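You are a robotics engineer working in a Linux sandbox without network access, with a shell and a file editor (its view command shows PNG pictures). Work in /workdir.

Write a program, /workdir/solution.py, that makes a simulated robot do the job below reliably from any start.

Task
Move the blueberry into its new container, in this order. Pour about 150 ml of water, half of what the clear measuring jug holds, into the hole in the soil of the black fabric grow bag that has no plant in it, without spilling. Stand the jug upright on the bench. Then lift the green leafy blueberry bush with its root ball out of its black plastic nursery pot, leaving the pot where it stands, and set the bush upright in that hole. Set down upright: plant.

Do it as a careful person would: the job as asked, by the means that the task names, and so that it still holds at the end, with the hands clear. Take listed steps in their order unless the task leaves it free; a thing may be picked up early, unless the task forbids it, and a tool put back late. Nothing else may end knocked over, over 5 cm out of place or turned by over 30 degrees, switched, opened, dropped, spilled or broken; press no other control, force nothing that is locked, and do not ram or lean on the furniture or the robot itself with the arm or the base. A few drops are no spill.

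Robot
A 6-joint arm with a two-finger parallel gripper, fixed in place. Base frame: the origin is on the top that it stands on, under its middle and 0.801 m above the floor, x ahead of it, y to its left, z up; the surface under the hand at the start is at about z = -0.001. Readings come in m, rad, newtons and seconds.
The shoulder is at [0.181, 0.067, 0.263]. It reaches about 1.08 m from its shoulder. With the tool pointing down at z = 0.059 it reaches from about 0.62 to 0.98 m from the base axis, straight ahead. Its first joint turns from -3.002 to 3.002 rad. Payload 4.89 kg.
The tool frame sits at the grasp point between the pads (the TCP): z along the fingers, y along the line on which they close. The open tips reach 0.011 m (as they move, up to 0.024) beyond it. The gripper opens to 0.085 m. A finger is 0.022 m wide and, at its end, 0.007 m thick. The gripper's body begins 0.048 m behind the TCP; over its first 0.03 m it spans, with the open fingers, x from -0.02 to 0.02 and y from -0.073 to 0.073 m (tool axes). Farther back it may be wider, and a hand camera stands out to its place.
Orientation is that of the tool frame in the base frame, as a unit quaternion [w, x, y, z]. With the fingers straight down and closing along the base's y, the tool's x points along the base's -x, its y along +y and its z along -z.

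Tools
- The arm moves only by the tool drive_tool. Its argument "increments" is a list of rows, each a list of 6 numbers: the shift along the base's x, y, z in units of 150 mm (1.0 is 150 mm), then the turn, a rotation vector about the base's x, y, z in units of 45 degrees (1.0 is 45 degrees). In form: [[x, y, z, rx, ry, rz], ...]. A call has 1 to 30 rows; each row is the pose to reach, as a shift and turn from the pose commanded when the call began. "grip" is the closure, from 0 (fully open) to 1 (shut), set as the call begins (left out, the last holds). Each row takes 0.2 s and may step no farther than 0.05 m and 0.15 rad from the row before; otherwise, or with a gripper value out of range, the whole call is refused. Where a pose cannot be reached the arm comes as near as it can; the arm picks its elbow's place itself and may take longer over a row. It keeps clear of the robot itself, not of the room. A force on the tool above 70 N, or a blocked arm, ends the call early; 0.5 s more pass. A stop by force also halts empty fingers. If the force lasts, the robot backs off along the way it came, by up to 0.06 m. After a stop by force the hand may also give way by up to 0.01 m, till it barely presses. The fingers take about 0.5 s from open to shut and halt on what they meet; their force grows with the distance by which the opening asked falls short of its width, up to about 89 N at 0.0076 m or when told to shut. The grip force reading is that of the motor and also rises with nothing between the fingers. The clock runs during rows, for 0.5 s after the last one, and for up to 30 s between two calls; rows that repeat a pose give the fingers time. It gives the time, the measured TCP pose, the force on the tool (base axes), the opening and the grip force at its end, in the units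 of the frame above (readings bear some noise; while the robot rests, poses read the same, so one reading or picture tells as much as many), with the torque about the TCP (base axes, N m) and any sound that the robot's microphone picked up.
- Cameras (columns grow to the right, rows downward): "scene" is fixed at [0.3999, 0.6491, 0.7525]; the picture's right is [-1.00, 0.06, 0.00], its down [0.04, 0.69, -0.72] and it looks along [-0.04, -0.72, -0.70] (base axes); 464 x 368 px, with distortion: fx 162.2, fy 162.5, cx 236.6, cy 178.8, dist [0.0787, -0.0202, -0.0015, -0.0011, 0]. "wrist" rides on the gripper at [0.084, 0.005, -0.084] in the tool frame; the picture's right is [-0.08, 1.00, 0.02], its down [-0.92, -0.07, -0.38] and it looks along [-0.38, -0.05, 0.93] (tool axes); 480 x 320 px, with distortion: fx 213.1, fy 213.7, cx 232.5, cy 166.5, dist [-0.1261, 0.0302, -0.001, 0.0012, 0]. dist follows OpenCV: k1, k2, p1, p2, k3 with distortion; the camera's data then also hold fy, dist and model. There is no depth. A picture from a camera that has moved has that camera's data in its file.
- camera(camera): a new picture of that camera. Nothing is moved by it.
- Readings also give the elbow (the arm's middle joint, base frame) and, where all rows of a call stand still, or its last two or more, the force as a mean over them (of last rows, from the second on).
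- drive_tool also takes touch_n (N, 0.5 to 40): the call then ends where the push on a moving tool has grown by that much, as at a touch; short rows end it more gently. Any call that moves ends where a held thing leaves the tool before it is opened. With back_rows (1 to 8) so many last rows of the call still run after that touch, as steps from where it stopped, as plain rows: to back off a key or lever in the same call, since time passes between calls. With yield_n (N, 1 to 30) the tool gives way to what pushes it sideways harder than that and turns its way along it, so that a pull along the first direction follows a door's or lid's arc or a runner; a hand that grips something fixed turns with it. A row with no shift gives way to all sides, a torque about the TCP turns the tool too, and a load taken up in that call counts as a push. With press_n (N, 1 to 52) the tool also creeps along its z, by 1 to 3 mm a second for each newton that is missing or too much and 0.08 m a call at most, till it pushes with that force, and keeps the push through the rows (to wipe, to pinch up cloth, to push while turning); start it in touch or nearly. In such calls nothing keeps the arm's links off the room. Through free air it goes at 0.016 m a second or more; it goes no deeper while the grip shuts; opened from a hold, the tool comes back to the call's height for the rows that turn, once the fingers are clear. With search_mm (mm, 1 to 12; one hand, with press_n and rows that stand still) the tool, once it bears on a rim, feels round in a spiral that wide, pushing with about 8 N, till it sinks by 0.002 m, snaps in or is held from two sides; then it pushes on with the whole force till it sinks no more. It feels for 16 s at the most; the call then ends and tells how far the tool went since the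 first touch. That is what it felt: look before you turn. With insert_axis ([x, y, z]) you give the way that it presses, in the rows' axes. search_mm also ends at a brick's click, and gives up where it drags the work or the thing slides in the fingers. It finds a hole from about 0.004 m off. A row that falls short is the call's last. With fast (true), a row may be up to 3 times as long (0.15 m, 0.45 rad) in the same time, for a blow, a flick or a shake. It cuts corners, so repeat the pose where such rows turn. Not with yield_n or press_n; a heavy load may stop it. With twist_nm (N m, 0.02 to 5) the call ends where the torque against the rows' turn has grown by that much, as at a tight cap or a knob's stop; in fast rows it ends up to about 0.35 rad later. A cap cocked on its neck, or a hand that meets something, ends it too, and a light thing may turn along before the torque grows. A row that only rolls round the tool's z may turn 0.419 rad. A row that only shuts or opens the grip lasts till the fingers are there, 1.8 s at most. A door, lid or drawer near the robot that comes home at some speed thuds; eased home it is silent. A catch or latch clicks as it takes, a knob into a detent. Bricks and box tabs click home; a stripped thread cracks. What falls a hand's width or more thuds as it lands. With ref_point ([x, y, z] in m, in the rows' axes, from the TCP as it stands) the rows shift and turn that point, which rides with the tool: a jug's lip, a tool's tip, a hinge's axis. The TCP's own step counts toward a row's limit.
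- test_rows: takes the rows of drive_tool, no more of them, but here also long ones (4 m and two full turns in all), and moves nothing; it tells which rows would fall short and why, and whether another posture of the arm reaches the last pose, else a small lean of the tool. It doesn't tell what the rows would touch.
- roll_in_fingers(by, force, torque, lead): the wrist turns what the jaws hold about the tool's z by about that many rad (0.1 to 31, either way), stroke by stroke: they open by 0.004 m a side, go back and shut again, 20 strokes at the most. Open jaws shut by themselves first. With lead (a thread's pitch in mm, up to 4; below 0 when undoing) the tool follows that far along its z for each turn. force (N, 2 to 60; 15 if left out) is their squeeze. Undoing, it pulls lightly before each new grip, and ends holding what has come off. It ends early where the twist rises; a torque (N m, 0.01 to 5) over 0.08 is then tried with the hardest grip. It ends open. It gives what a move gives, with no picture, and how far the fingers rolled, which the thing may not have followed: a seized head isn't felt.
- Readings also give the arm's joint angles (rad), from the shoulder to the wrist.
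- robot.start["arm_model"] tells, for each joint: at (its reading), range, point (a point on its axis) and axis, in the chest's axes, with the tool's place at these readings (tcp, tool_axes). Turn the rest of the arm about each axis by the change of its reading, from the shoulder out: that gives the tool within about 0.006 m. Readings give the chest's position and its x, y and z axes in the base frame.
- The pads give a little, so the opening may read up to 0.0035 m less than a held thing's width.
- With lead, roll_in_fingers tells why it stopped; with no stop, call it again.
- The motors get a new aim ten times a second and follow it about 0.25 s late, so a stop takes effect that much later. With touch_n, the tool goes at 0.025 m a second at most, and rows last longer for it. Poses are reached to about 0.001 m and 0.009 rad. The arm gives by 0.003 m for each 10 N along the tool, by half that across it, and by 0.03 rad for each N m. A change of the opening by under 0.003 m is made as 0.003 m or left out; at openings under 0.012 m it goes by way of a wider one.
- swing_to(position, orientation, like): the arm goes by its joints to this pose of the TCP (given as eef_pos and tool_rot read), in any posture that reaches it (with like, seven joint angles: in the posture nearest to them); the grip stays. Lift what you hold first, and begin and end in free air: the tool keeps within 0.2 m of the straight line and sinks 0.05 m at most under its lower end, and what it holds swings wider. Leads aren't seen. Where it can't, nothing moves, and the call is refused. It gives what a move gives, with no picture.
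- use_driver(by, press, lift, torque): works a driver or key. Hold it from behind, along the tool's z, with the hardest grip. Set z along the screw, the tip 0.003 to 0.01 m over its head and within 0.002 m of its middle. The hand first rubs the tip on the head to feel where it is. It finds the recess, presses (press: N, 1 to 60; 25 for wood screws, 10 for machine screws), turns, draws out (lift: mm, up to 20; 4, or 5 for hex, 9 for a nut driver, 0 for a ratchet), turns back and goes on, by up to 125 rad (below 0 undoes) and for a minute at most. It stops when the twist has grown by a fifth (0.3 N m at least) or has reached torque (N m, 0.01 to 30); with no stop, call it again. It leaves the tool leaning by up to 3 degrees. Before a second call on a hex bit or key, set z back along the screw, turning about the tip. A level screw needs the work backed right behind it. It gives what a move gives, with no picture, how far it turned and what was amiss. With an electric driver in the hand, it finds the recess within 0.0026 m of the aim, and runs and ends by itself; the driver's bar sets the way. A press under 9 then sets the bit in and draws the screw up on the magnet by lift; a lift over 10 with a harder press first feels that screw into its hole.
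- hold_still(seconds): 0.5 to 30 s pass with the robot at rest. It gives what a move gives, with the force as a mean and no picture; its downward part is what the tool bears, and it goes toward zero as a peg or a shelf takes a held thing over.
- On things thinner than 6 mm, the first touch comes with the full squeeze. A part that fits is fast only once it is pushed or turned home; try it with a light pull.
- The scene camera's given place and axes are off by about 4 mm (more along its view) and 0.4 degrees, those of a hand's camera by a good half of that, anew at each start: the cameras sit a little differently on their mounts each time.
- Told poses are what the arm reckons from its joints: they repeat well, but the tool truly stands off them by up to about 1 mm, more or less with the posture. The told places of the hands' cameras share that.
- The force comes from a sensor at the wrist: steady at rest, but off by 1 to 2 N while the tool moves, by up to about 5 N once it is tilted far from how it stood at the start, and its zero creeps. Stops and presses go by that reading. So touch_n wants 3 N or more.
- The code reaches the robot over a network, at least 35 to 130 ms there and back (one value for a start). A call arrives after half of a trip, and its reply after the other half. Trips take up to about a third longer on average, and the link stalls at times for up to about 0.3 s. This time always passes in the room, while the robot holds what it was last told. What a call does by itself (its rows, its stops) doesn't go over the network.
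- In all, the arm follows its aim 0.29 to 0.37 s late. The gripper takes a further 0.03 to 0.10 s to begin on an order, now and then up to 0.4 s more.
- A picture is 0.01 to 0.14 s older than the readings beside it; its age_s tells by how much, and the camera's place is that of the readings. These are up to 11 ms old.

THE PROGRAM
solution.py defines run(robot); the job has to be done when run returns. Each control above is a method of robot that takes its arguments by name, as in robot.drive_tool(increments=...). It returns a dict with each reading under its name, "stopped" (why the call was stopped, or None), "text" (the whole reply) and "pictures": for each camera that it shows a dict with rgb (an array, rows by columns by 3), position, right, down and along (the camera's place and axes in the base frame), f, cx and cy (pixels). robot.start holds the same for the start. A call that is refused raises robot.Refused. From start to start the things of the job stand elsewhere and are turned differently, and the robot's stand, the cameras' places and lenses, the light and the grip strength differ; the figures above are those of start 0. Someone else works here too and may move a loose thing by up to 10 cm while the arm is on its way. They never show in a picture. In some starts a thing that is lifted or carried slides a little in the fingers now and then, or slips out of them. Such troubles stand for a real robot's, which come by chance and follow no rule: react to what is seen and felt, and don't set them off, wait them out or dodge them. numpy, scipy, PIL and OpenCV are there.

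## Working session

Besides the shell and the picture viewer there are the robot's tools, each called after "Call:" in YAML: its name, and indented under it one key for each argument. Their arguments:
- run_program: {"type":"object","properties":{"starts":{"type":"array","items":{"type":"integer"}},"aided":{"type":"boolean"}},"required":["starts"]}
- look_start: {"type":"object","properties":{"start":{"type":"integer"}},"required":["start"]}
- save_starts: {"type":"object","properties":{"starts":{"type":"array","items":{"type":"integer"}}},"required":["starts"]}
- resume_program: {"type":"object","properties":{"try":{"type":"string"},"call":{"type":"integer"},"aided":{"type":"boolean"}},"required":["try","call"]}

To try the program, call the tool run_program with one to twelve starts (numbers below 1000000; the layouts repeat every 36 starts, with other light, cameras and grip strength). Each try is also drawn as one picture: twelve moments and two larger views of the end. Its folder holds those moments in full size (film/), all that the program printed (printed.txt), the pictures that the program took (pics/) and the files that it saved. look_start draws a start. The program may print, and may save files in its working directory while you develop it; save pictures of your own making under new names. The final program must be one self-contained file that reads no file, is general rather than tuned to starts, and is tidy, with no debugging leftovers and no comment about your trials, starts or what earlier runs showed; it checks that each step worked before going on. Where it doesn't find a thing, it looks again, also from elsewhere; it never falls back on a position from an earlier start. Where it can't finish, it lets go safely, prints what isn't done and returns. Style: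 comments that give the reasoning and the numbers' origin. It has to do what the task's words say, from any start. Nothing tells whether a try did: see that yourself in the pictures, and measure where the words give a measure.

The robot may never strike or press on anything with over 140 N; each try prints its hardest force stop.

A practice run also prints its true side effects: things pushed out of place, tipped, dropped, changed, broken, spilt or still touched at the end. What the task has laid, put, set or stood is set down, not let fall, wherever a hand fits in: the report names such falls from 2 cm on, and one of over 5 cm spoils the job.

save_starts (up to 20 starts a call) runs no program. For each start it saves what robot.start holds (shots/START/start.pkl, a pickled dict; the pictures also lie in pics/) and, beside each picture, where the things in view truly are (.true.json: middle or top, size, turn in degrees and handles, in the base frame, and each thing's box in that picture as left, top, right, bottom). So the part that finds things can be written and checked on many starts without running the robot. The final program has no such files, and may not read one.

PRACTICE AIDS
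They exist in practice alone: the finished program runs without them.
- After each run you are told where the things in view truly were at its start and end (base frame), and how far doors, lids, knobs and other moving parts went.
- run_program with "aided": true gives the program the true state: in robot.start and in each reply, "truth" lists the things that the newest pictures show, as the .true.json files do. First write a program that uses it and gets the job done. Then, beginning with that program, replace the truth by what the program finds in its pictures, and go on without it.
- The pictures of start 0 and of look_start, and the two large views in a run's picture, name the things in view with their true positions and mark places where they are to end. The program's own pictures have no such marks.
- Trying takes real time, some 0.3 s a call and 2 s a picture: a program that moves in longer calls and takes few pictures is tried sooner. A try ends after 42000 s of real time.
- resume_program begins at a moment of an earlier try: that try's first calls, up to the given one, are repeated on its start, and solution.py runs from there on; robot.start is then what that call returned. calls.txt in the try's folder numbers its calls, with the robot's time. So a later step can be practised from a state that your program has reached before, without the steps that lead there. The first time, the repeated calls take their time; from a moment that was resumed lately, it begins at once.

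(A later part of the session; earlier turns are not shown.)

View /workdir/dev/m_scene0.png

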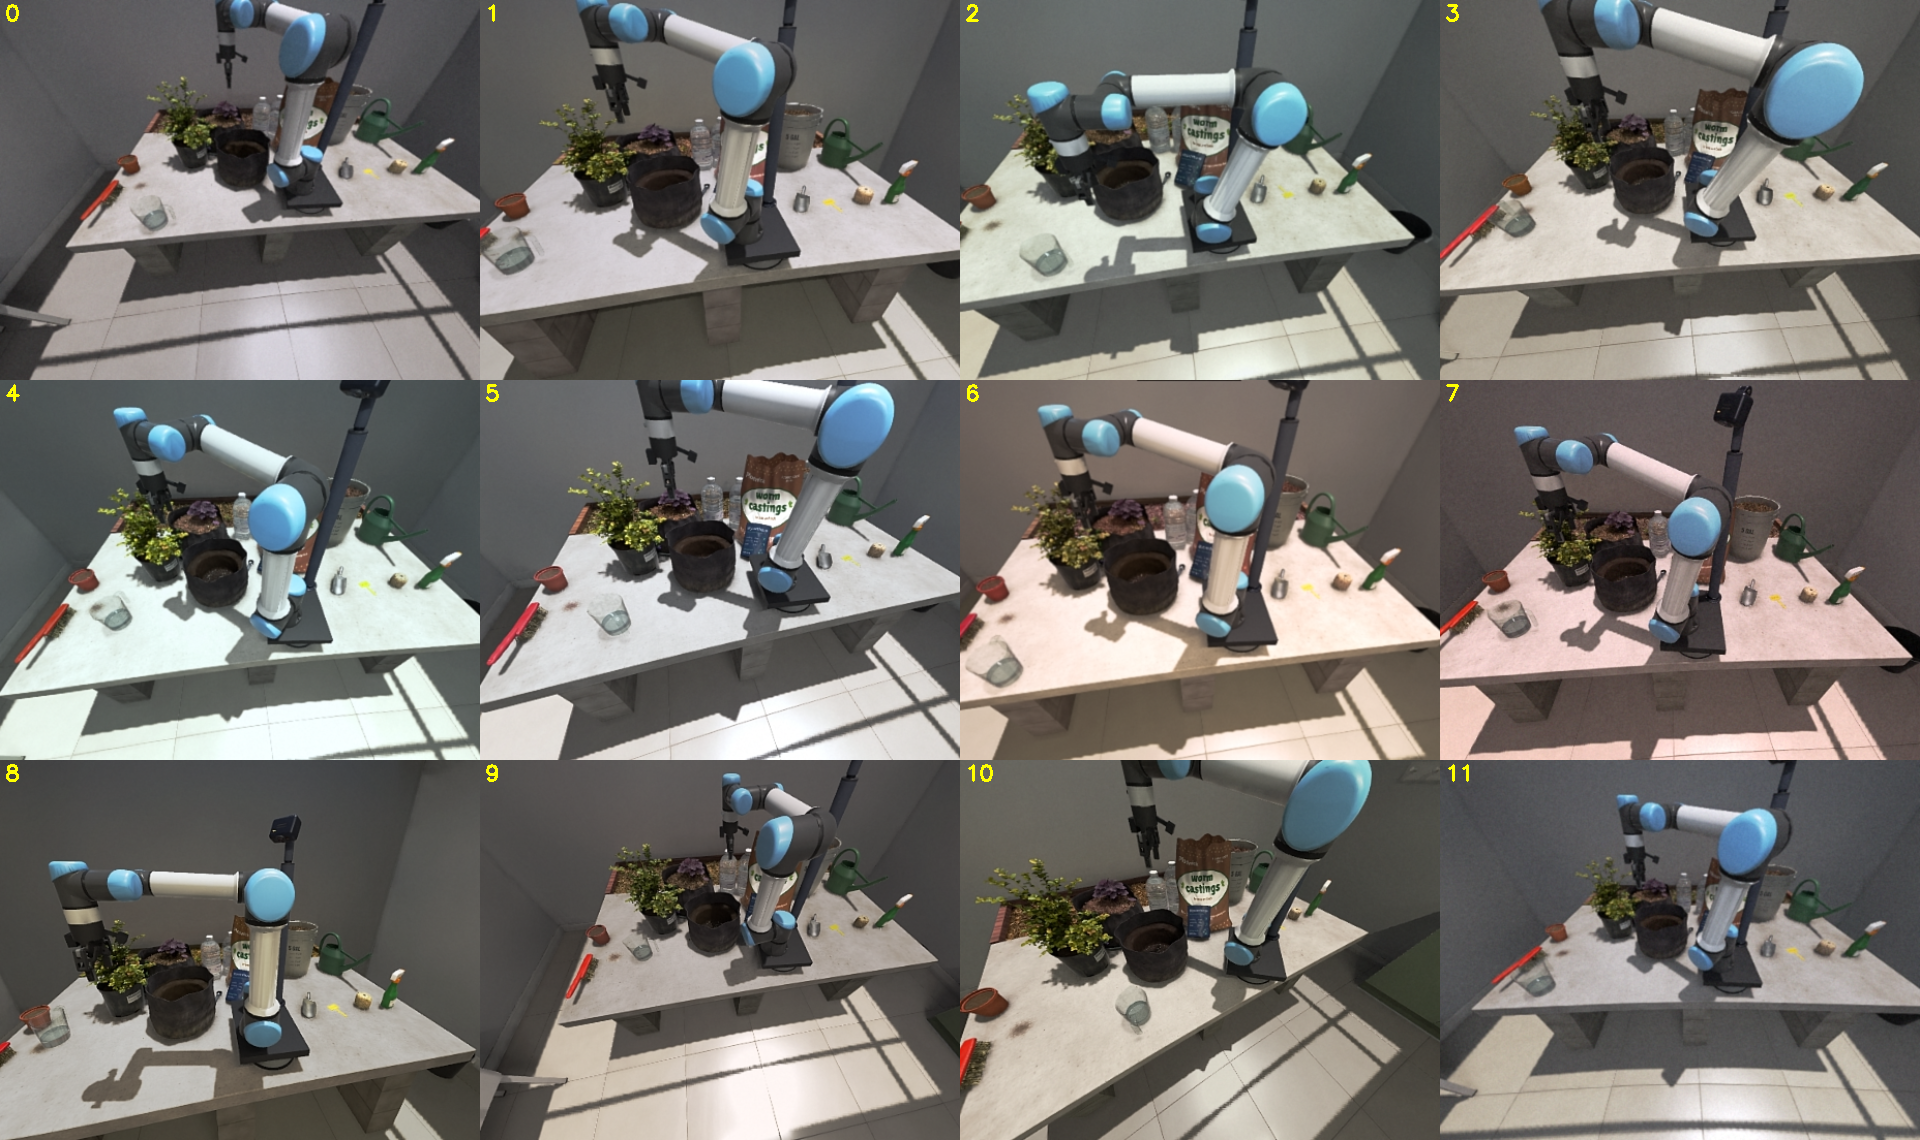

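View /workdir/dev/m_wrist0.png

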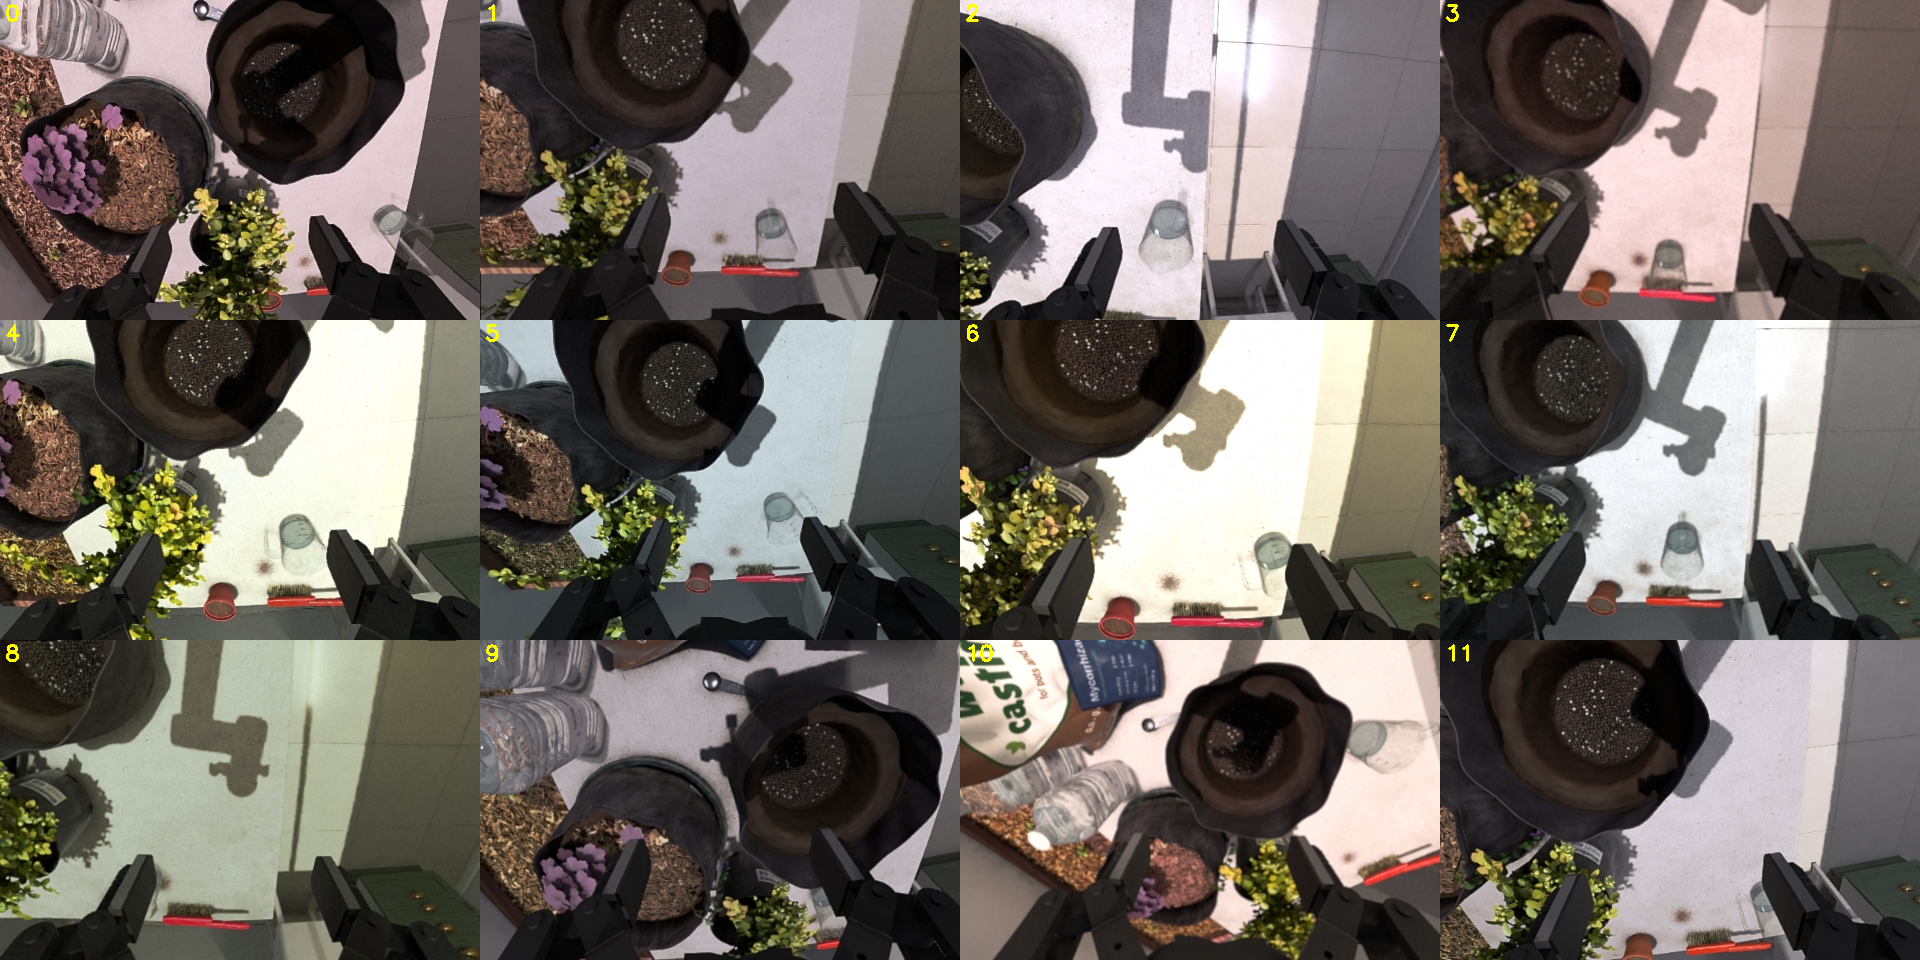

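View /workdir/dev/m_scene1.png

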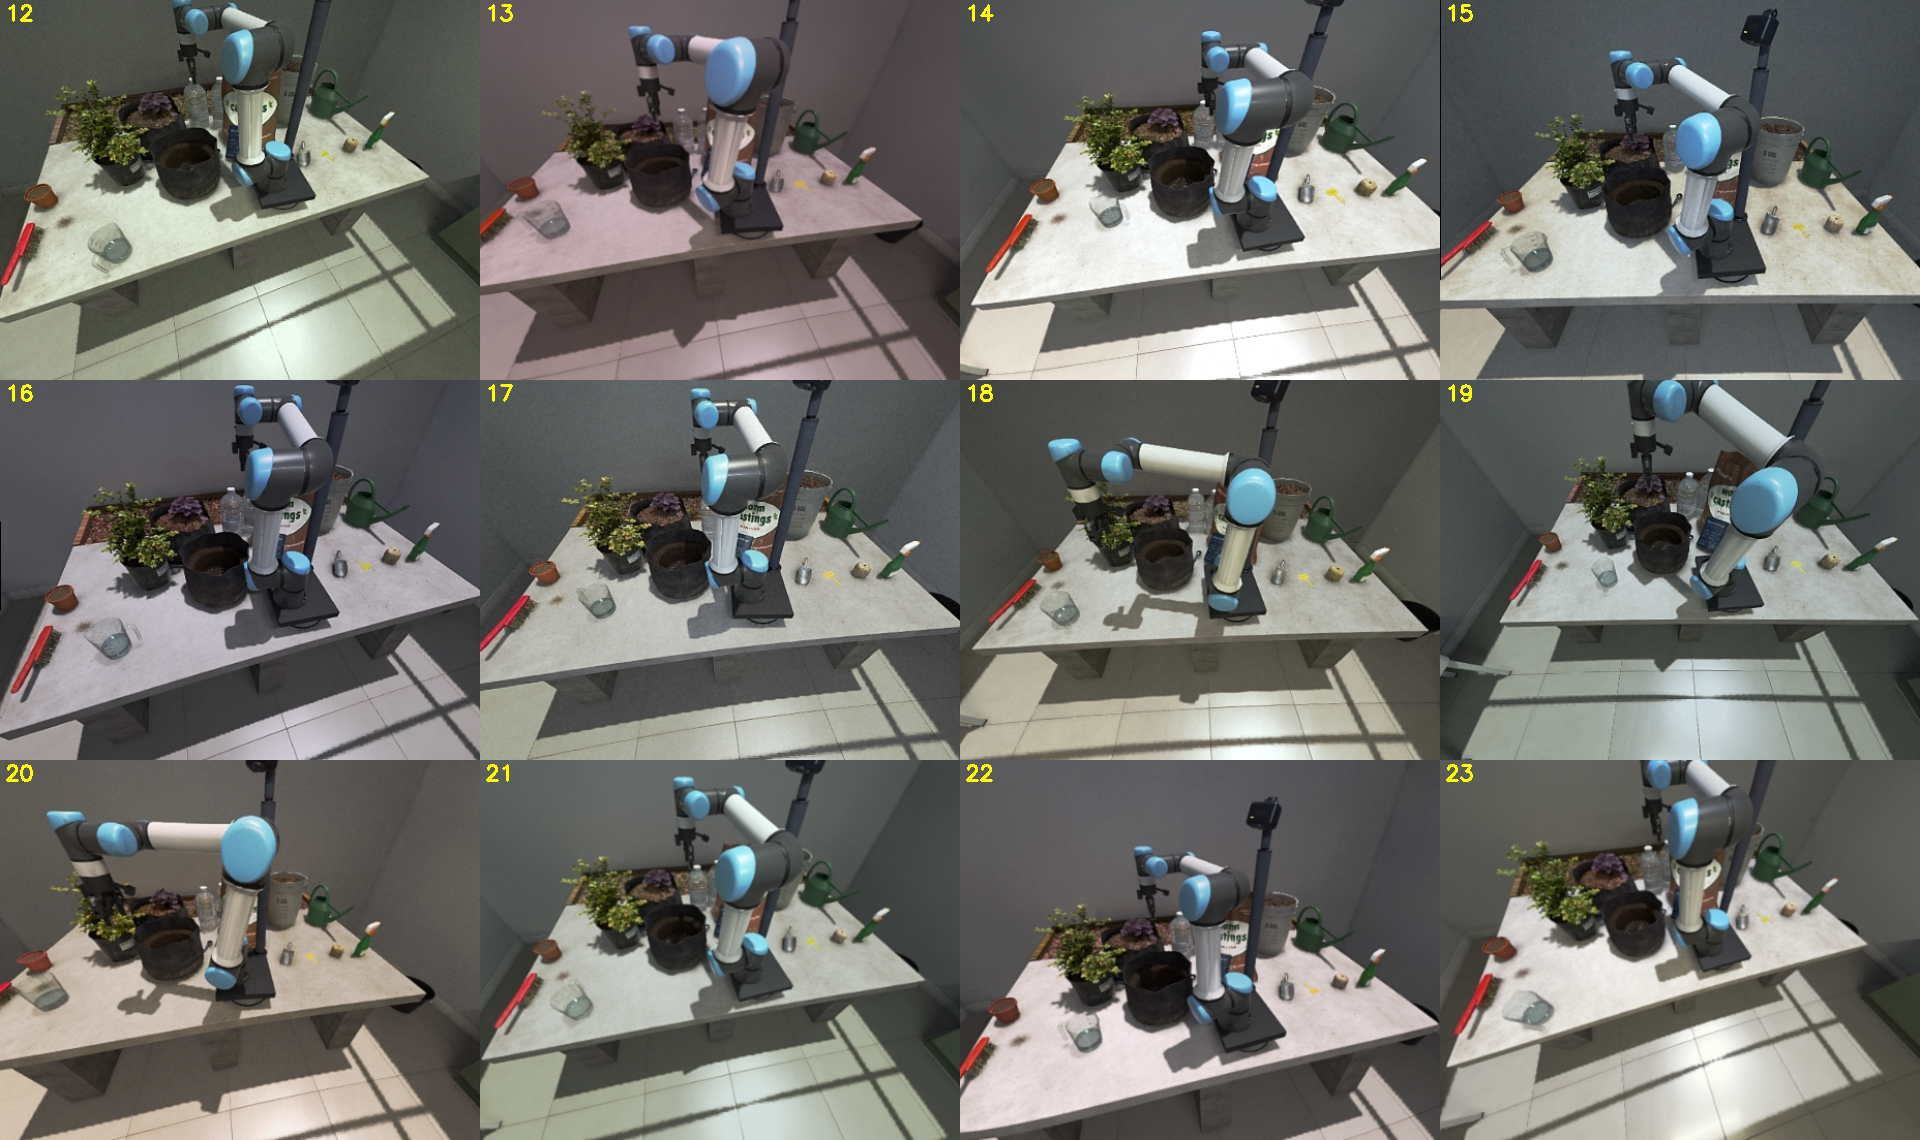

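View /workdir/dev/m_scene2.png

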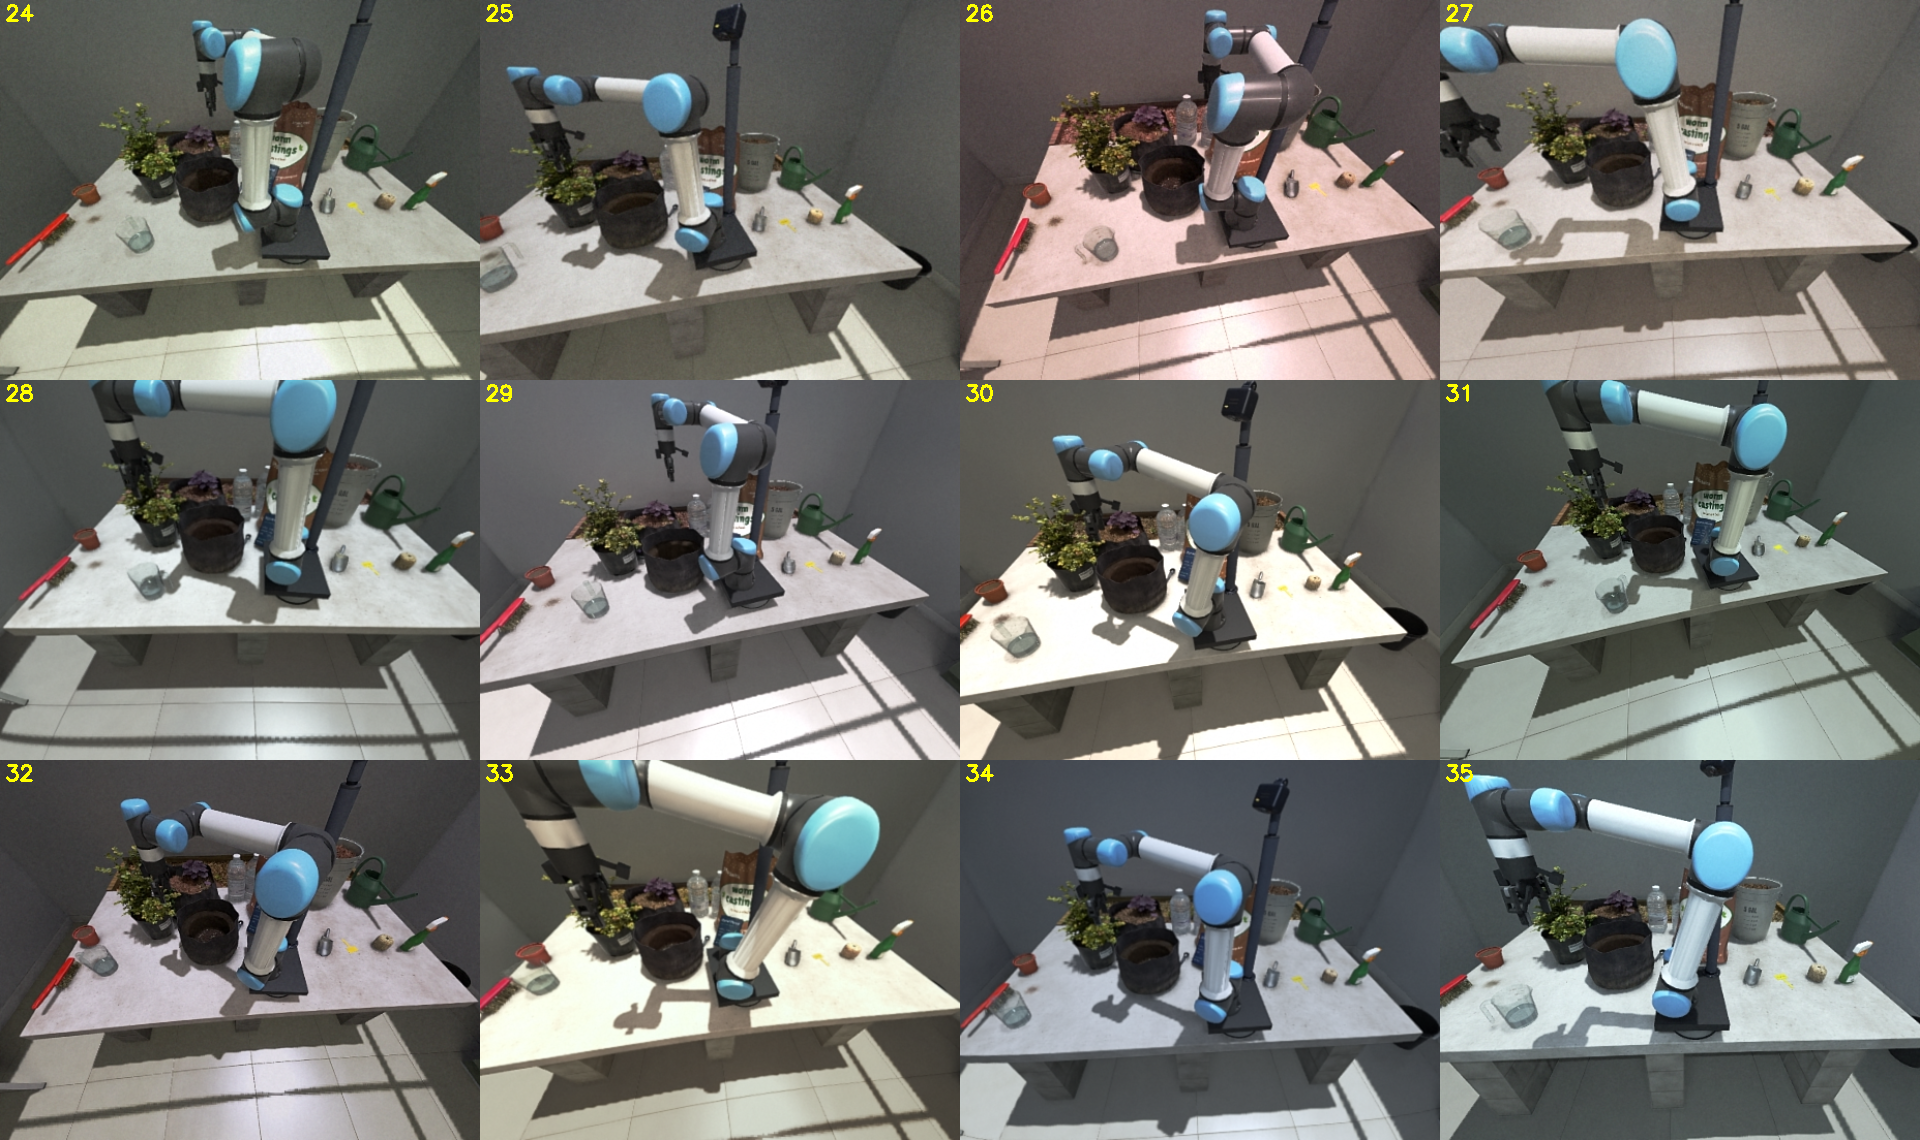

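```bash
cd /workdir && cat > dev/base.py <<'E'
import numpy as np, cv2, pickle, json
from scipy.spatial.transform import Rotation as Rot, Slerp

def unit(v):
    v=np.asarray(v,float); return v/np.linalg.norm(v)
def q2R(q): return Rot.from_quat([q[1],q[2],q[3],q[0]]).as_matrix()
def R2q(R):
    x,y,z,w=Rot.from_matrix(R).as_quat(); return [w,x,y,z]
def rotv(v): return Rot.from_rotvec(v).as_matrix()
def frame(z,x):
    z=unit(z); x=np.asarray(x,float); x=unit(x-z*(x@z)); return np.column_stack([x,np.cross(z,x),z])
def aimR(az,pitch,flip=False):
    "tool z along azimuth az, pitched down by pitch; camera (tool +x) on top unless flip"
    h=np.array([np.cos(az),np.sin(az),0]); up=np.array([0,0,1.])
    z=h*np.cos(pitch)-up*np.sin(pitch); x=h*np.sin(pitch)+up*np.cos(pitch)
    return frame(z,-x if flip else x)

class Hand:
    def __init__(s,robot):
        s.r=robot; s.last=robot.start
        s.p=np.array(robot.start['eef_pos'],float); s.R=q2R(robot.start['tool_rot'])
    def note(s,r):
        s.last=r; return r
    def go(s,p,R=None,step=0.04,turn=0.12,**kw):
        R=s.R if R is None else R; p=np.asarray(p,float)
        rv=Rot.from_matrix(R@s.R.T).as_rotvec(); d=p-s.p
        n=int(max(1,np.ceil(np.linalg.norm(d)/step),np.ceil(np.linalg.norm(rv)/turn)))
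        p0,R0=s.p.copy(),s.R.copy()
        return s.path([(p0+d*k/n,rotv(rv*k/n)@R0) for k in range(1,n+1)],**kw)
    def path(s,poses,**kw):
        for i in range(0,len(poses),20):
            ch=poses[i:i+20]
            rows=[list((p-s.p)/0.15)+list(Rot.from_matrix(R@s.R.T).as_rotvec()/(np.pi/4)) for p,R in ch]
            r=s.note(s.r.drive_tool(increments=[[float(a) for a in x] for x in rows],**kw))
            s.p,s.R=ch[-1]
            e=np.linalg.norm(np.array(r['eef_pos'])-s.p)
            if r['stopped'] or e>0.004:
                print('STOP',r['stopped'],e,r['text'])
                s.p=np.array(r['eef_pos'],float); s.R=q2R(r['tool_rot']); break
        return r
    def swing(s,p,R,like=None):
        kw={} if like is None else {'like':[float(a) for a in like]}
        r=s.note(s.r.swing_to(position=[float(a) for a in p],orientation=[float(a) for a in R2q(R)],**kw))
        s.p,s.R=np.array(p,float),R
        if r['stopped']: print('SWING STOP',r['text'])
        return r
    def grip(s,g,n=1):
        return s.note(s.r.drive_tool(increments=[[0]*6]*n,grip=float(g)))

class Arm:
    def __init__(s,start):
        m=start['arm_model']; A=np.array(start['chest axes']).T; c=np.array(start['chest position'])
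        idx=[0,1,3,4,5,6]
        s.at=np.array(m['at'])[idx]; s.rng=np.array(m['range'])[idx]
        s.pt=(np.array(m['point'])[idx])@A.T+c; s.ax=np.array([unit(a) for a in (np.array(m['axis'])[idx])@A.T])
        s.tcp=A@np.array(m['tcp'])+c; s.R0=A@np.array(m['tool_axes']).T
    def fk(s,q,full=False):
        R=np.eye(3); t=np.zeros(3); P=[];Ax=[]
        for i in range(6):
            P.append(R@s.pt[i]+t); Ax.append(R@s.ax[i])
            Ri=rotv(s.ax[i]*(q[i]-s.at[i]))
            t=t+R@(s.pt[i]-Ri@s.pt[i]); R=R@Ri
        if full: return R@s.tcp+t,R@s.R0,np.array(P),np.array(Ax)
        return R@s.tcp+t,R@s.R0
    def ik(s,p,R,q):
        q=np.array(q,float)
        for it in range(100):
            pp,RR,P,Ax=s.fk(q,True)
            e=np.r_[p-pp,Rot.from_matrix(R@RR.T).as_rotvec()]
            if np.linalg.norm(e)<1e-4: return q
            J=np.vstack([np.cross(Ax,pp-P).T,Ax.T])
            dq=J.T@np.linalg.solve(J@J.T+1e-4*np.eye(6),e)
            q=np.clip(q+dq*min(1,0.3/np.abs(dq).max()),s.rng[:,0],s.rng[:,1])
        return None
def seven(q): return [q[0],q[1],0.0,q[2],q[3],q[4],q[5]]
def six(q): return np.array(q)[[0,1,3,4,5,6]]
def truth(r):
    t=r.get('truth') or []
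    if isinstance(t,dict): t=t.get('things',t)
    return {x['name']:x for x in t}
E
cat > dev/ex1.py <<'E'
def run(robot):
    print(robot.start.get('truth'))
    T=truth(robot.start); h=Hand(robot)
    jug=np.array(T['measuring jug']['centre']); pl=np.array(T['blueberry plant']['centre']); hole=np.array(T['planting hole']['top'])
    def shot(n):
        r=robot.camera(camera='wrist'); print(n,h.last['joint angles'],h.last['eef_pos'],h.last['wrist_force'],h.last['moment'])
    def view(t,az,pitch,dist,flip=False):
        # camera looks along az/pitch at t from dist
        R=aimR(az,pitch+(0.39 if flip else -0.39),flip)
        d=aimR(az,pitch)[:,2]
        c=np.asarray(t)-d*dist
        return c-R@np.array([0.084,0.005,-0.084]),R
    r=h.go(h.p+[0,0.05,0.05]); print(r['text'],r.keys(),list(r['pictures']))
    h.go(*view(hole,0,np.pi/2,0.55,True)); shot('hole')
    h.go([0.6,0.0,0.5],aimR(0,np.pi/2,True))
    h.go(*view(jug,0,1.3,0.4,True)); shot('jug top')
    h.go(*view(jug,0,1.57,0.25,True)); shot('jug top near')
    h.go([0.6,0.1,0.4],aimR(0,np.pi/2,True))
    h.go([0.6,0.1,0.4],aimR(np.pi/2,np.pi/2,True))
    h.go([0.6,0.1,0.4],aimR(-0.3,np.pi/2,False))
    print(h.last['text'])
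    h.go(*view(jug,-0.3,1.1,0.28)); shot('jug side')
    h.go(*view(jug,-1.5,1.0,0.28)); shot('jug side')
    h.go(*view(jug,-1.6,0.45,0.25)); shot('jug side')
    h.go(h.p+[0,0,0.2])
    t=[pl[0],pl[1],0.2]
    h.go(*view(t,-1.57,0.5,0.5)); shot('plant')
    h.go(*view(t,-1.57,0.39,0.33)); shot('plant')
    h.go(h.p-[0,0,0.08]); shot('plant low')
    h.go(h.p-[0,0,0.06]); shot('plant low')
    t=[pl[0],pl[1],0.12]
    h.go(*view(t,-2.1,0.39,0.35)); shot('plant')
    h.go(*view(t,-1.25,0.39,0.35)); shot('plant')
    h.go(h.p+[0,0,0.25])
    h.go(*view(t,-0.5,0.75,0.45)); shot('plant')
    robot.camera(camera='scene')
    print(robot.hold_still(seconds=2)['text'])
E
cat dev/base.py dev/ex1.py > solution.py
```

```text
(no output)
```

Call:
run_program:
  starts: [0]
  aided: true

```text
start 0: the program ran to its end; ended at 41 s after 35 calls; force stops 0; side effects: none; picture: runs/004_start0/film.png
truly, at the start (base frame, m): measuring jug middle [0.791, 0.129, 0.072], turned 176.0 degrees; open grow bag middle [0.355, -0.256, 0.076], turned -178.0 degrees; potting bench top [0.127, -0.35, -0.001], turned -178.0 degrees; blueberry plant middle [0.692, -0.417, 0.26], turned -178.0 degrees; planting hole top [0.355, -0.255, 0.04], turned -178.0 degrees; grow bag rim middle [0.354, -0.256, 0.193]
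truly, at the end (base frame, m): measuring jug middle [0.774, 0.135, 0.072], turned 175.0 degrees; open grow bag middle [0.355, -0.256, 0.076], turned -178.0 degrees; blueberry plant middle [0.692, -0.417, 0.26], turned -178.0 degrees; black nursery pot middle [0.703, -0.399, 0.093], turned -126.0 degrees
 [0.29, -0.09, -0.1]
finger_gap: 0.0851
gripper_force: 0.0
joint angles: [-0.115, 1.511, 0.0, 0.082, 0.129, 2.822, -0.108]
elbow: [0.482, -0.042, 0.288]
out of reach, approached as far as the arm can: row 5 (row 5: joint 3 at its end (1 is at the shoulder); short by 0.005 m and 0.017 rad)
joints allow a turn about the tool's z of: [0.524, -0.524]
chest position: [0.0001, 0.0001, 0.2629]
chest axes: [[1.0, -0.0002, -0.0001], [0.0002, 1.0, 0.0], [0.0001, 0.0, 1.0]]
plant [-0.115, 1.511, 0.0, 0.082, 0.129, 2.822, -0.108] [0.7952, -0.181, 0.1721] [1.1, 2.6, 2.6] [0.29, -0.09, -0.1]
STOP None 0.13578250702329805 clock: 35.2
eef_pos: [0.7567, -0.1807, 0.1726]
tool_rot: [-0.562, -0.428, 0.571, -0.418]
wrist_force: [1.8, 2.1, 3.1]
moment: [0.37, -0.08, -0.27]
finger_gap: 0.0851
gripper_force: 0.1
joint angles: [-0.108, 1.147, 0.0, 0.85, 0.534, 2.962, -0.11]
elbow: [0.446, -0.0351, 0.4379]
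out of reach, approached as far as the arm can: row 2 (row 2: joint 5 at its end (1 is at the shoulder); short by 0.013 m and 0.07 rad)
joints allow a turn about the tool's z of: [0.524, -0.698]
the wrist leant on something, up to 12 N
chest position: [-0.0, 0.0001, 0.2629]
chest axes: [[1.0, 0.0, 0.0001], [0.0, 1.0, 0.0], [-0.0001, 0.0, 1.0]]
plant [-0.108, 1.147, 0.0, 0.85, 0.534, 2.962, -0.11] [0.7567, -0.1807, 0.1726] [1.8, 2.1, 3.1] [0.37, -0.08, -0.27]
STOP None 0.3378740774973354 clock: 38.2
eef_pos: [0.7552, -0.1801, 0.4207]
tool_rot: [-0.559, -0.432, 0.573, -0.415]
wrist_force: [1.3, 2.1, 2.9]
moment: [0.37, -0.09, -0.2]
finger_gap: 0.0851
gripper_force: 0.1
joint angles: [-0.108, 0.948, 0.0, 0.583, 0.127, 2.96, -0.173]
elbow: [0.4038, -0.0301, 0.5111]
out of reach, approached as far as the arm can: row 1 (row 1: joint 5 at its end (1 is at the shoulder); short by 0.026 m and 0.122 rad)
joints allow a turn about the tool's z of: [0.698, -0.349]
chest position: [0.0001, 0.0001, 0.2629]
chest axes: [[1.0, 0.0, 0.0], [0.0, 1.0, 0.0], [0.0, 0.0, 1.0]]
plant [-0.108, 0.948, 0.0, 0.583, 0.127, 2.96, -0.173] [0.7552, -0.1801, 0.4207] [1.3, 2.1, 2.9] [0.37, -0.09, -0.2]
clock: 40.8
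eef_pos: [0.7553, -0.1802, 0.4209]
tool_rot: [-0.559, -0.432, 0.574, -0.415]
wrist_force: [1.5, 2.1, 3.3]
mean force: [1.33, 2.09, 3.18]
moment: [0.41, -0.1, -0.23]
finger_gap: 0.0851
gripper_force: 0.0
joint angles: [-0.108, 0.946, 0.0, 0.585, 0.131, 2.96, -0.176]
elbow: [0.4038, -0.0301, 0.5111]
chest position: [0.0001, 0.0001, 0.2629]
chest axes: [[1.0, 0.0, 0.0], [0.0, 1.0, 0.0], [0.0, 0.0, 1.0]]
```

```bash
cd /workdir && ls runs/004_start0 runs/004_start0/pics runs/004_start0/film && cat runs/004_start0/calls.txt | cut -c1-200 && cat runs/004_start0/printed.txt | head -150
```

```text
runs/004_start0:
calls.txt
film
film.png
pics
printed.txt
solution.py

runs/004_start0/film:
00_0s.png
01_5s.png
02_5s.png
03_11s.png
04_18s.png
05_23s.png
06_23s.png
07_29s.png
08_34s.png
09_38s.png
10_38s.png
11_41s.png

runs/004_start0/pics:
000_scene.json
000_scene.png
000_wrist.json
000_wrist.png
003_wrist.json
003_wrist.png
007_wrist.json
007_wrist.png
009_wrist.json
009_wrist.png
016_wrist.json
016_wrist.png
019_wrist.json
019_wrist.png
021_wrist.json
021_wrist.png
025_wrist.json
025_wrist.png
027_wrist.json
027_wrist.png
029_wrist.json
029_wrist.png
031_wrist.json
031_wrist.png
034_wrist.json
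034_wrist.png
036_wrist.json
036_wrist.png
039_wrist.json
039_wrist.png
040_scene.json
040_scene.png
1 1.1 s drive_tool
2 2.6 s drive_tool
3 2.6 s camera
4 5.3 s drive_tool
5 7.4 s drive_tool
6 7.4 s camera
7 9.1 s drive_tool
8 9.2 s camera
9 11.5 s drive_tool
10 15.0 s drive_tool
11 17.9 s drive_tool
12 20.2 s drive_tool
13 20.2 s camera
14 23.1 s drive_tool
15 23.2 s camera
16 24.7 s drive_tool
17 24.7 s camera
18 25.8 s drive_tool
19 28.6 s drive_tool
20 28.7 s camera
21 29.6 s drive_tool
22 29.6 s camera
23 30.9 s drive_tool
24 30.9 s camera
25 32.1 s drive_tool
26 32.1 s camera
27 33.9 s drive_tool
28 33.9 s camera
29 35.2 s drive_tool
30 35.2 s camera
31 37.3 s drive_tool
32 38.2 s drive_tool
33 38.3 s camera
34 38.3 s camera
35 40.8 s hold_still
[{'name': 'measuring jug', 'centre': [0.791, 0.129, 0.072], 'size': [0.173, 0.12, 0.145], 'yaw': 176.0, 'tilt': 0, 'foot_top_z': [-0.001, 0.144], 'handles': [[0.711, 0.135, 0.079]]}, {'name': 'open grow bag', 'centre': [0.355, -0.256, 0.076], 'size': [0.334, 0.335, 0.153], 'yaw': -178.0, 'tilt': 0, 'foot_top_z': [-0.001, 0.154]}, {'name': 'potting bench', 'top': [0.127, -0.35, -0.001], 'size': [2.04, 1.02], 'yaw': -178.0}, {'name': 'blueberry plant', 'centre': [0.692, -0.417, 0.26], 'size': [0.357, 0.321, 0.512], 'yaw': -178.0, 'tilt': 0, 'foot_top_z': [0.002, 0.517]}, {'name': 'planting hole', 'top': [0.355, -0.255, 0.04], 'size': [0.2, 0.2], 'yaw': -178.0}, {'name': 'grow bag rim', 'centre': [0.354, -0.256, 0.193], 'corners': [[0.401, -0.417, 0.235], [0.515, -0.229, 0.149], [0.367, -0.082, 0.238], [0.187, -0.283, 0.233]], 'top_z': 0.246}]
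clock: 1.1
eef_pos: [0.4198, -0.3206, 0.5538]
tool_rot: [0.0, 0.0, 1.0, -0.001]
wrist_force: [0.8, -0.2, -0.6]
moment: [0.02, 0.1, 0.0]
finger_gap: 0.0851
gripper_force: 0.1
joint angles: [-1.009, -0.033, 0.0, 1.325, 1.293, 1.573, -1.011]
elbow: [0.058, 0.0161, 0.6881]
joints allow a turn about the tool's z of: [4.014, -1.92]
chest position: [0.0001, 0.0001, 0.2629]
chest axes: [[1.0, 0.0, 0.0], [0.0, 1.0, 0.0], [0.0, 0.0, 1.0]] dict_keys(['stopped', 'text', 'clock', 'eef_pos', 'tool_rot', 'wrist_force', 'moment', 'finger_gap', 'gripper_force', 'joint angles', 'elbow', "joints allow a turn about the tool's z of", 'chest position', 'chest axes', 'truth', 'pictures']) []
hole [-0.81, 0.002, 0.0, 1.456, 1.183, 1.847, -0.77] [0.4013, -0.2599, 0.4808] [0.8, -0.3, -0.4] [0.02, 0.17, 0.01]
jug top [-0.012, 0.581, 0.0, 0.997, 1.457, 1.574, -0.01] [0.7572, 0.1245, 0.3636] [0.8, -0.4, -0.3] [0.04, 0.11, 0.0]
jug top near [-0.01, 1.119, 0.0, 0.387, 1.121, 1.578, -0.007] [0.8365, 0.1241, 0.2125] [0.4, -0.1, 0.0] [0.0, 0.07, 0.02]
clock: 17.9
eef_pos: [0.6003, 0.1001, 0.3998]
tool_rot: [0.002, 0.989, -0.149, 0.001]
wrist_force: [0.6, -0.4, -0.4]
moment: [0.06, 0.07, 0.0]
finger_gap: 0.0851
gripper_force: 0.1
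joint angles: [-0.061, 0.103, 0.0, 1.581, 1.684, 1.574, -2.904]
elbow: [0.1039, 0.0039, 0.686]
joints allow a turn about the tool's z of: [5.934, 0.0]
chest position: [0.0001, 0.0001, 0.2629]
chest axes: [[1.0, 0.0, 0.0], [0.0, 1.0, 0.0], [0.0, 0.0, 1.0]]
jug side [0.194, 0.531, 0.0, 2.093, 3.419, 1.941, -2.803] [0.6795, 0.1693, 0.2025] [0.5, -0.7, 1.4] [0.12, 0.14, -0.02]
jug side [0.412, 1.049, 0.0, 0.785, 1.386, 2.452, -1.012] [0.7872, 0.2595, 0.1909] [1.5, 0.7, 1.8] [0.12, 0.14, -0.28]
STOP None 0.04101543559921915 clock: 24.7
eef_pos: [0.7934, 0.2682, 0.1317]
tool_rot: [0.421, 0.573, -0.56, 0.426]
wrist_force: [0.8, 2.0, 2.9]
moment: [0.27, 0.05, -0.24]
finger_gap: 0.0851
gripper_force: 0.0
joint angles: [0.449, 1.517, 0.0, 0.066, 0.627, 2.628, -0.557]
elbow: [0.4391, 0.191, 0.2858]
out of reach, approached as far as the arm can: row 4 (row 4: joint 3 at its end (1 is at the shoulder); short by 0.021 m and 0.122 rad)
joints allow a turn about the tool's z of: [1.222, -1.047]
chest position: [0.0001, 0.0001, 0.2629]
chest axes: [[1.0, 0.0, 0.0], [0.0, 1.0, 0.0], [0.0, 0.0, 1.0]]
jug side [0.449, 1.517, 0.0, 0.066, 0.627, 2.628, -0.557] [0.7934, 0.2682, 0.1317] [0.8, 2.0, 2.9] [0.27, 0.05, -0.24]
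STOP None 0.13033384057872308 clock: 25.8
eef_pos: [0.7913, 0.2661, 0.2014]
tool_rot: [0.419, 0.573, -0.56, 0.426]
wrist_force: [1.0, 1.1, 2.5]
moment: [0.27, 0.06, -0.25]
finger_gap: 0.0851
gripper_force: 0.0
joint angles: [0.449, 1.452, 0.0, 0.019, 0.524, 2.632, -0.562]
elbow: [0.4369, 0.1888, 0.3131]
out of reach, approached as far as the arm can: row 2 (row 2: joint 3 at its end (1 is at the shoulder); short by 0.01 m and 0.0 rad)
joints allow a turn about the tool's z of: [1.222, -0.873]
chest position: [0.0001, 0.0001, 0.2629]
chest axes: [[1.0, 0.0, 0.0], [0.0, 1.0, 0.0], [0.0, 0.0, 1.0]]
STOP None 0.025465538418002417 clock: 28.6
eef_pos: [0.7031, -0.0299, 0.3371]
tool_rot: [-0.467, -0.532, 0.532, -0.464]
wrist_force: [1.5, 2.0, 2.8]
moment: [0.33, 0.04, -0.34]
finger_gap: 0.0851
gripper_force: 0.0
joint angles: [0.117, 0.6, 0.0, 1.44, 1.311, 2.962, -0.834]
elbow: [0.2982, 0.0349, 0.6139]
out of reach, approached as far as the arm can: row 10 (row 10: joint 5 at its end (1 is at the shoulder); short by 0.026 m and 0.035 rad)
joints allow a turn about the tool's z of: [1.222, -0.175]
chest position: [0.0001, 0.0001, 0.2629]
chest axes: [[1.0, -0.0001, 0.0], [0.0001, 1.0, 0.0], [0.0, 0.0, 1.0]]
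plant [0.117, 0.6, 0.0, 1.44, 1.311, 2.962, -0.834] [0.7031, -0.0299, 0.3371] [1.5, 2.0, 2.8] [0.33, 0.04, -0.34]
STOP None 0.17464557025623306 clock: 29.6
eef_pos: [0.7025, -0.0439, 0.3275]
tool_rot: [-0.469, -0.529, 0.539, -0.458]
wrist_force: [1.4, 2.2, 2.9]
moment: [0.33, 0.04, -0.32]
finger_gap: 0.0851
gripper_force: 0.0
joint angles: [0.094, 0.604, 0.0, 1.466, 1.389, 2.958, -0.883]
elbow: [0.2999, 0.03, 0.613]
out of reach, approached as far as the arm can: row 1 (row 1: joint 5 at its end (1 is at the shoulder); short by 0.021 m and 0.035 rad)
joints allow a turn about the tool's z of: [1.222, 0.0]
chest position: [0.0001, 0.0001, 0.2629]
chest axes: [[1.0, 0.0, 0.0], [0.0, 1.0, 0.0], [0.0, 0.0, 1.0]]
plant [0.094, 0.604, 0.0, 1.466, 1.389, 2.958, -0.883] [0.7025, -0.0439, 0.3275] [1.4, 2.2, 2.9] [0.33, 0.04, -0.32]
plant low [0.094, 0.709, 0.0, 1.524, 1.548, 2.96, -0.88] [0.7026, -0.0441, 0.2478] [1.7, 1.9, 3.6] [0.45, 0.03, -0.35]
plant low [0.094, 0.801, 0.0, 1.543, 1.66, 2.96, -0.88] [0.7022, -0.0441, 0.1873] [1.5, 1.7, 3.4] [0.42, 0.04, -0.32]
STOP None 0.03869924602213125 clock: 33.9
eef_pos: [0.7952, -0.181, 0.1721]
tool_rot: [-0.587, -0.39, 0.604, -0.373]
wrist_force: [1.1, 2.6, 2.6]
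moment: [0.29, -0.09, -0.1]
finger_gap: 0.0851
gripper_force: 0.0
joint angles: [-0.115, 1.511, 0.0, 0.082, 0.129, 2.822, -0.108]
elbow: [0.482, -0.042, 0.288]
out of reach, approached as far as the arm can: row 5 (row 5: joint 3 at its end (1 is at the shoulder); short by 0.005 m and 0.017 rad)
joints allow a turn about the tool's z of: [0.524, -0.524]
chest position: [0.0001, 0.0001, 0.2629]
chest axes: [[1.0, -0.0002, -0.0001], [0.0002, 1.0, 0.0], [0.0001, 0.0, 1.0]]
plant [-0.115, 1.511, 0.0, 0.082, 0.129, 2.822, -0.108] [0.7952, -0.181, 0.1721] [1.1, 2.6, 2.6] [0.29, -0.09, -0.1]
STOP None 0.13578250702329805 clock: 35.2
eef_pos: [0.7567, -0.1807, 0.1726]
tool_rot: [-0.562, -0.428, 0.571, -0.418]
wrist_force: [1.8, 2.1, 3.1]
moment: [0.37, -0.08, -0.27]
finger_gap: 0.0851
gripper_force: 0.1
joint angles: [-0.108, 1.147, 0.0, 0.85, 0.534, 2.962, -0.11]
elbow: [0.446, -0.0351, 0.4379]
out of reach, approached as far as the arm can: row 2 (row 2: joint 5 at its end (1 is at the shoulder); short by 0.013 m and 0.07 rad)
joints allow a turn about the tool's z of: [0.524, -0.698]
the wrist leant on something, up to 12 N
chest position: [-0.0, 0.0001, 0.2629]
chest axes: [[1.0, 0.0, 0.0001], [0.0, 1.0, 0.0], [-0.0001, 0.0, 1.0]]
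plant [-0.108, 1.147, 0.0, 0.85, 0.534, 2.962, -0.11] [0.7567, -0.1807, 0.1726] [1.8, 2.1, 3.1] [0.37, -0.08, -0.27]
STOP None 0.3378740774973354 clock: 38.2
eef_pos: [0.7552, -0.1801, 0.4207]
tool_rot: [-0.559, -0.432, 0.573, -0.415]
wrist_force: [1.3, 2.1, 2.9]
moment: [0.37, -0.09, -0.2]
finger_gap: 0.0851
gripper_force: 0.1
joint angles: [-0.108, 0.948, 0.0, 0.583, 0.127, 2.96, -0.173]
elbow: [0.4038, -0.0301, 0.5111]
out of reach, approached as far as the arm can: row 1 (row 1: joint 5 at its end (1 is at the shoulder); short by 0.026 m and 0.122 rad)
joints allow a turn about the tool's z of: [0.698, -0.349]
chest position: [0.0001, 0.0001, 0.2629]
chest axes: [[1.0, 0.0, 0.0], [0.0, 1.0, 0.0], [0.0, 0.0, 1.0]]
plant [-0.108, 0.948, 0.0, 0.583, 0.127, 2.96, -0.173] [0.7552, -0.1801, 0.4207] [1.3, 2.1, 2.9] [0.37, -0.09, -0.2]
clock: 40.8
eef_pos: [0.7553, -0.1802, 0.4209]
tool_rot: [-0.559, -0.432, 0.574, -0.415]
wrist_force: [1.5, 2.1, 3.3]
mean force: [1.33, 2.09, 3.18]
moment: [0.41, -0.1, -0.23]
finger_gap: 0.0851
gripper_force: 0.0
joint angles: [-0.108, 0.946, 0.0, 0.585, 0.131, 2.96, -0.176]
elbow: [0.4038, -0.0301, 0.5111]
chest position: [0.0001, 0.0001, 0.2629]
chest axes: [[1.0, 0.0, 0.0], [0.0, 1.0, 0.0], [0.0, 0.0, 1.0]]
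```

View /workdir/runs/004_start0/film.png

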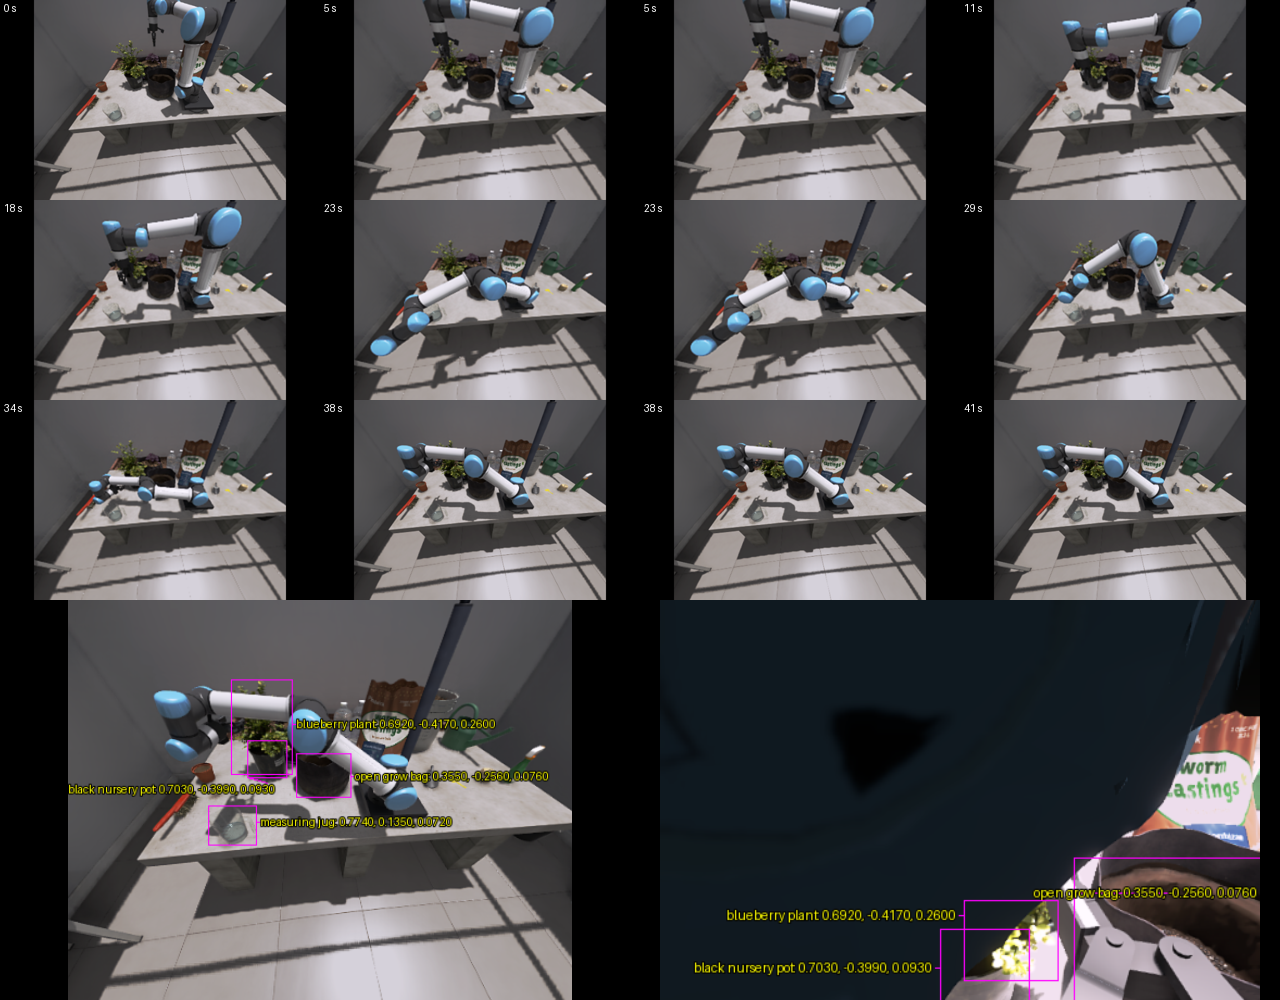

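```bash
cd /workdir && cat > dev/tile.py <<'E'
import sys, cv2, numpy as np, os
# usage: tile.py out cols scale files...
out,cols,sc=sys.argv[1],int(sys.argv[2]),float(sys.argv[3]); ims=[]
for f in sys.argv[4:]:
    im=cv2.imread(f); im=cv2.resize(im,None,fx=sc,fy=sc,interpolation=cv2.INTER_CUBIC)
    parts=f.split('/'); cv2.putText(im,(parts[1].split('_')[-1] if len(parts)>2 else '')+' '+os.path.basename(f)[:-4],(5,16),0,0.5,(0,255,255),1); ims.append(im)
H=max(i.shape[0] for i in ims); W=max(i.shape[1] for i in ims)
ims=[cv2.copyMakeBorder(i,0,H-i.shape[0],0,W-i.shape[1],0) for i in ims]
while len(ims)%cols: ims.append(np.zeros_like(ims[0]))
cv2.imwrite(out,np.vstack([np.hstack(ims[i:i+cols]) for i in range(0,len(ims),cols)]))
E
P=runs/004_start0/pics; python3 dev/tile.py dev/a.png 2 2 $P/003_wrist.png $P/007_wrist.png $P/009_wrist.png $P/016_wrist.png $P/019_wrist.png $P/021_wrist.png;  python3 dev/tile.py dev/b.png 2 2 $P/0{25,27,29,31,34,36}_wrist.png
```

```text
(no output)
```

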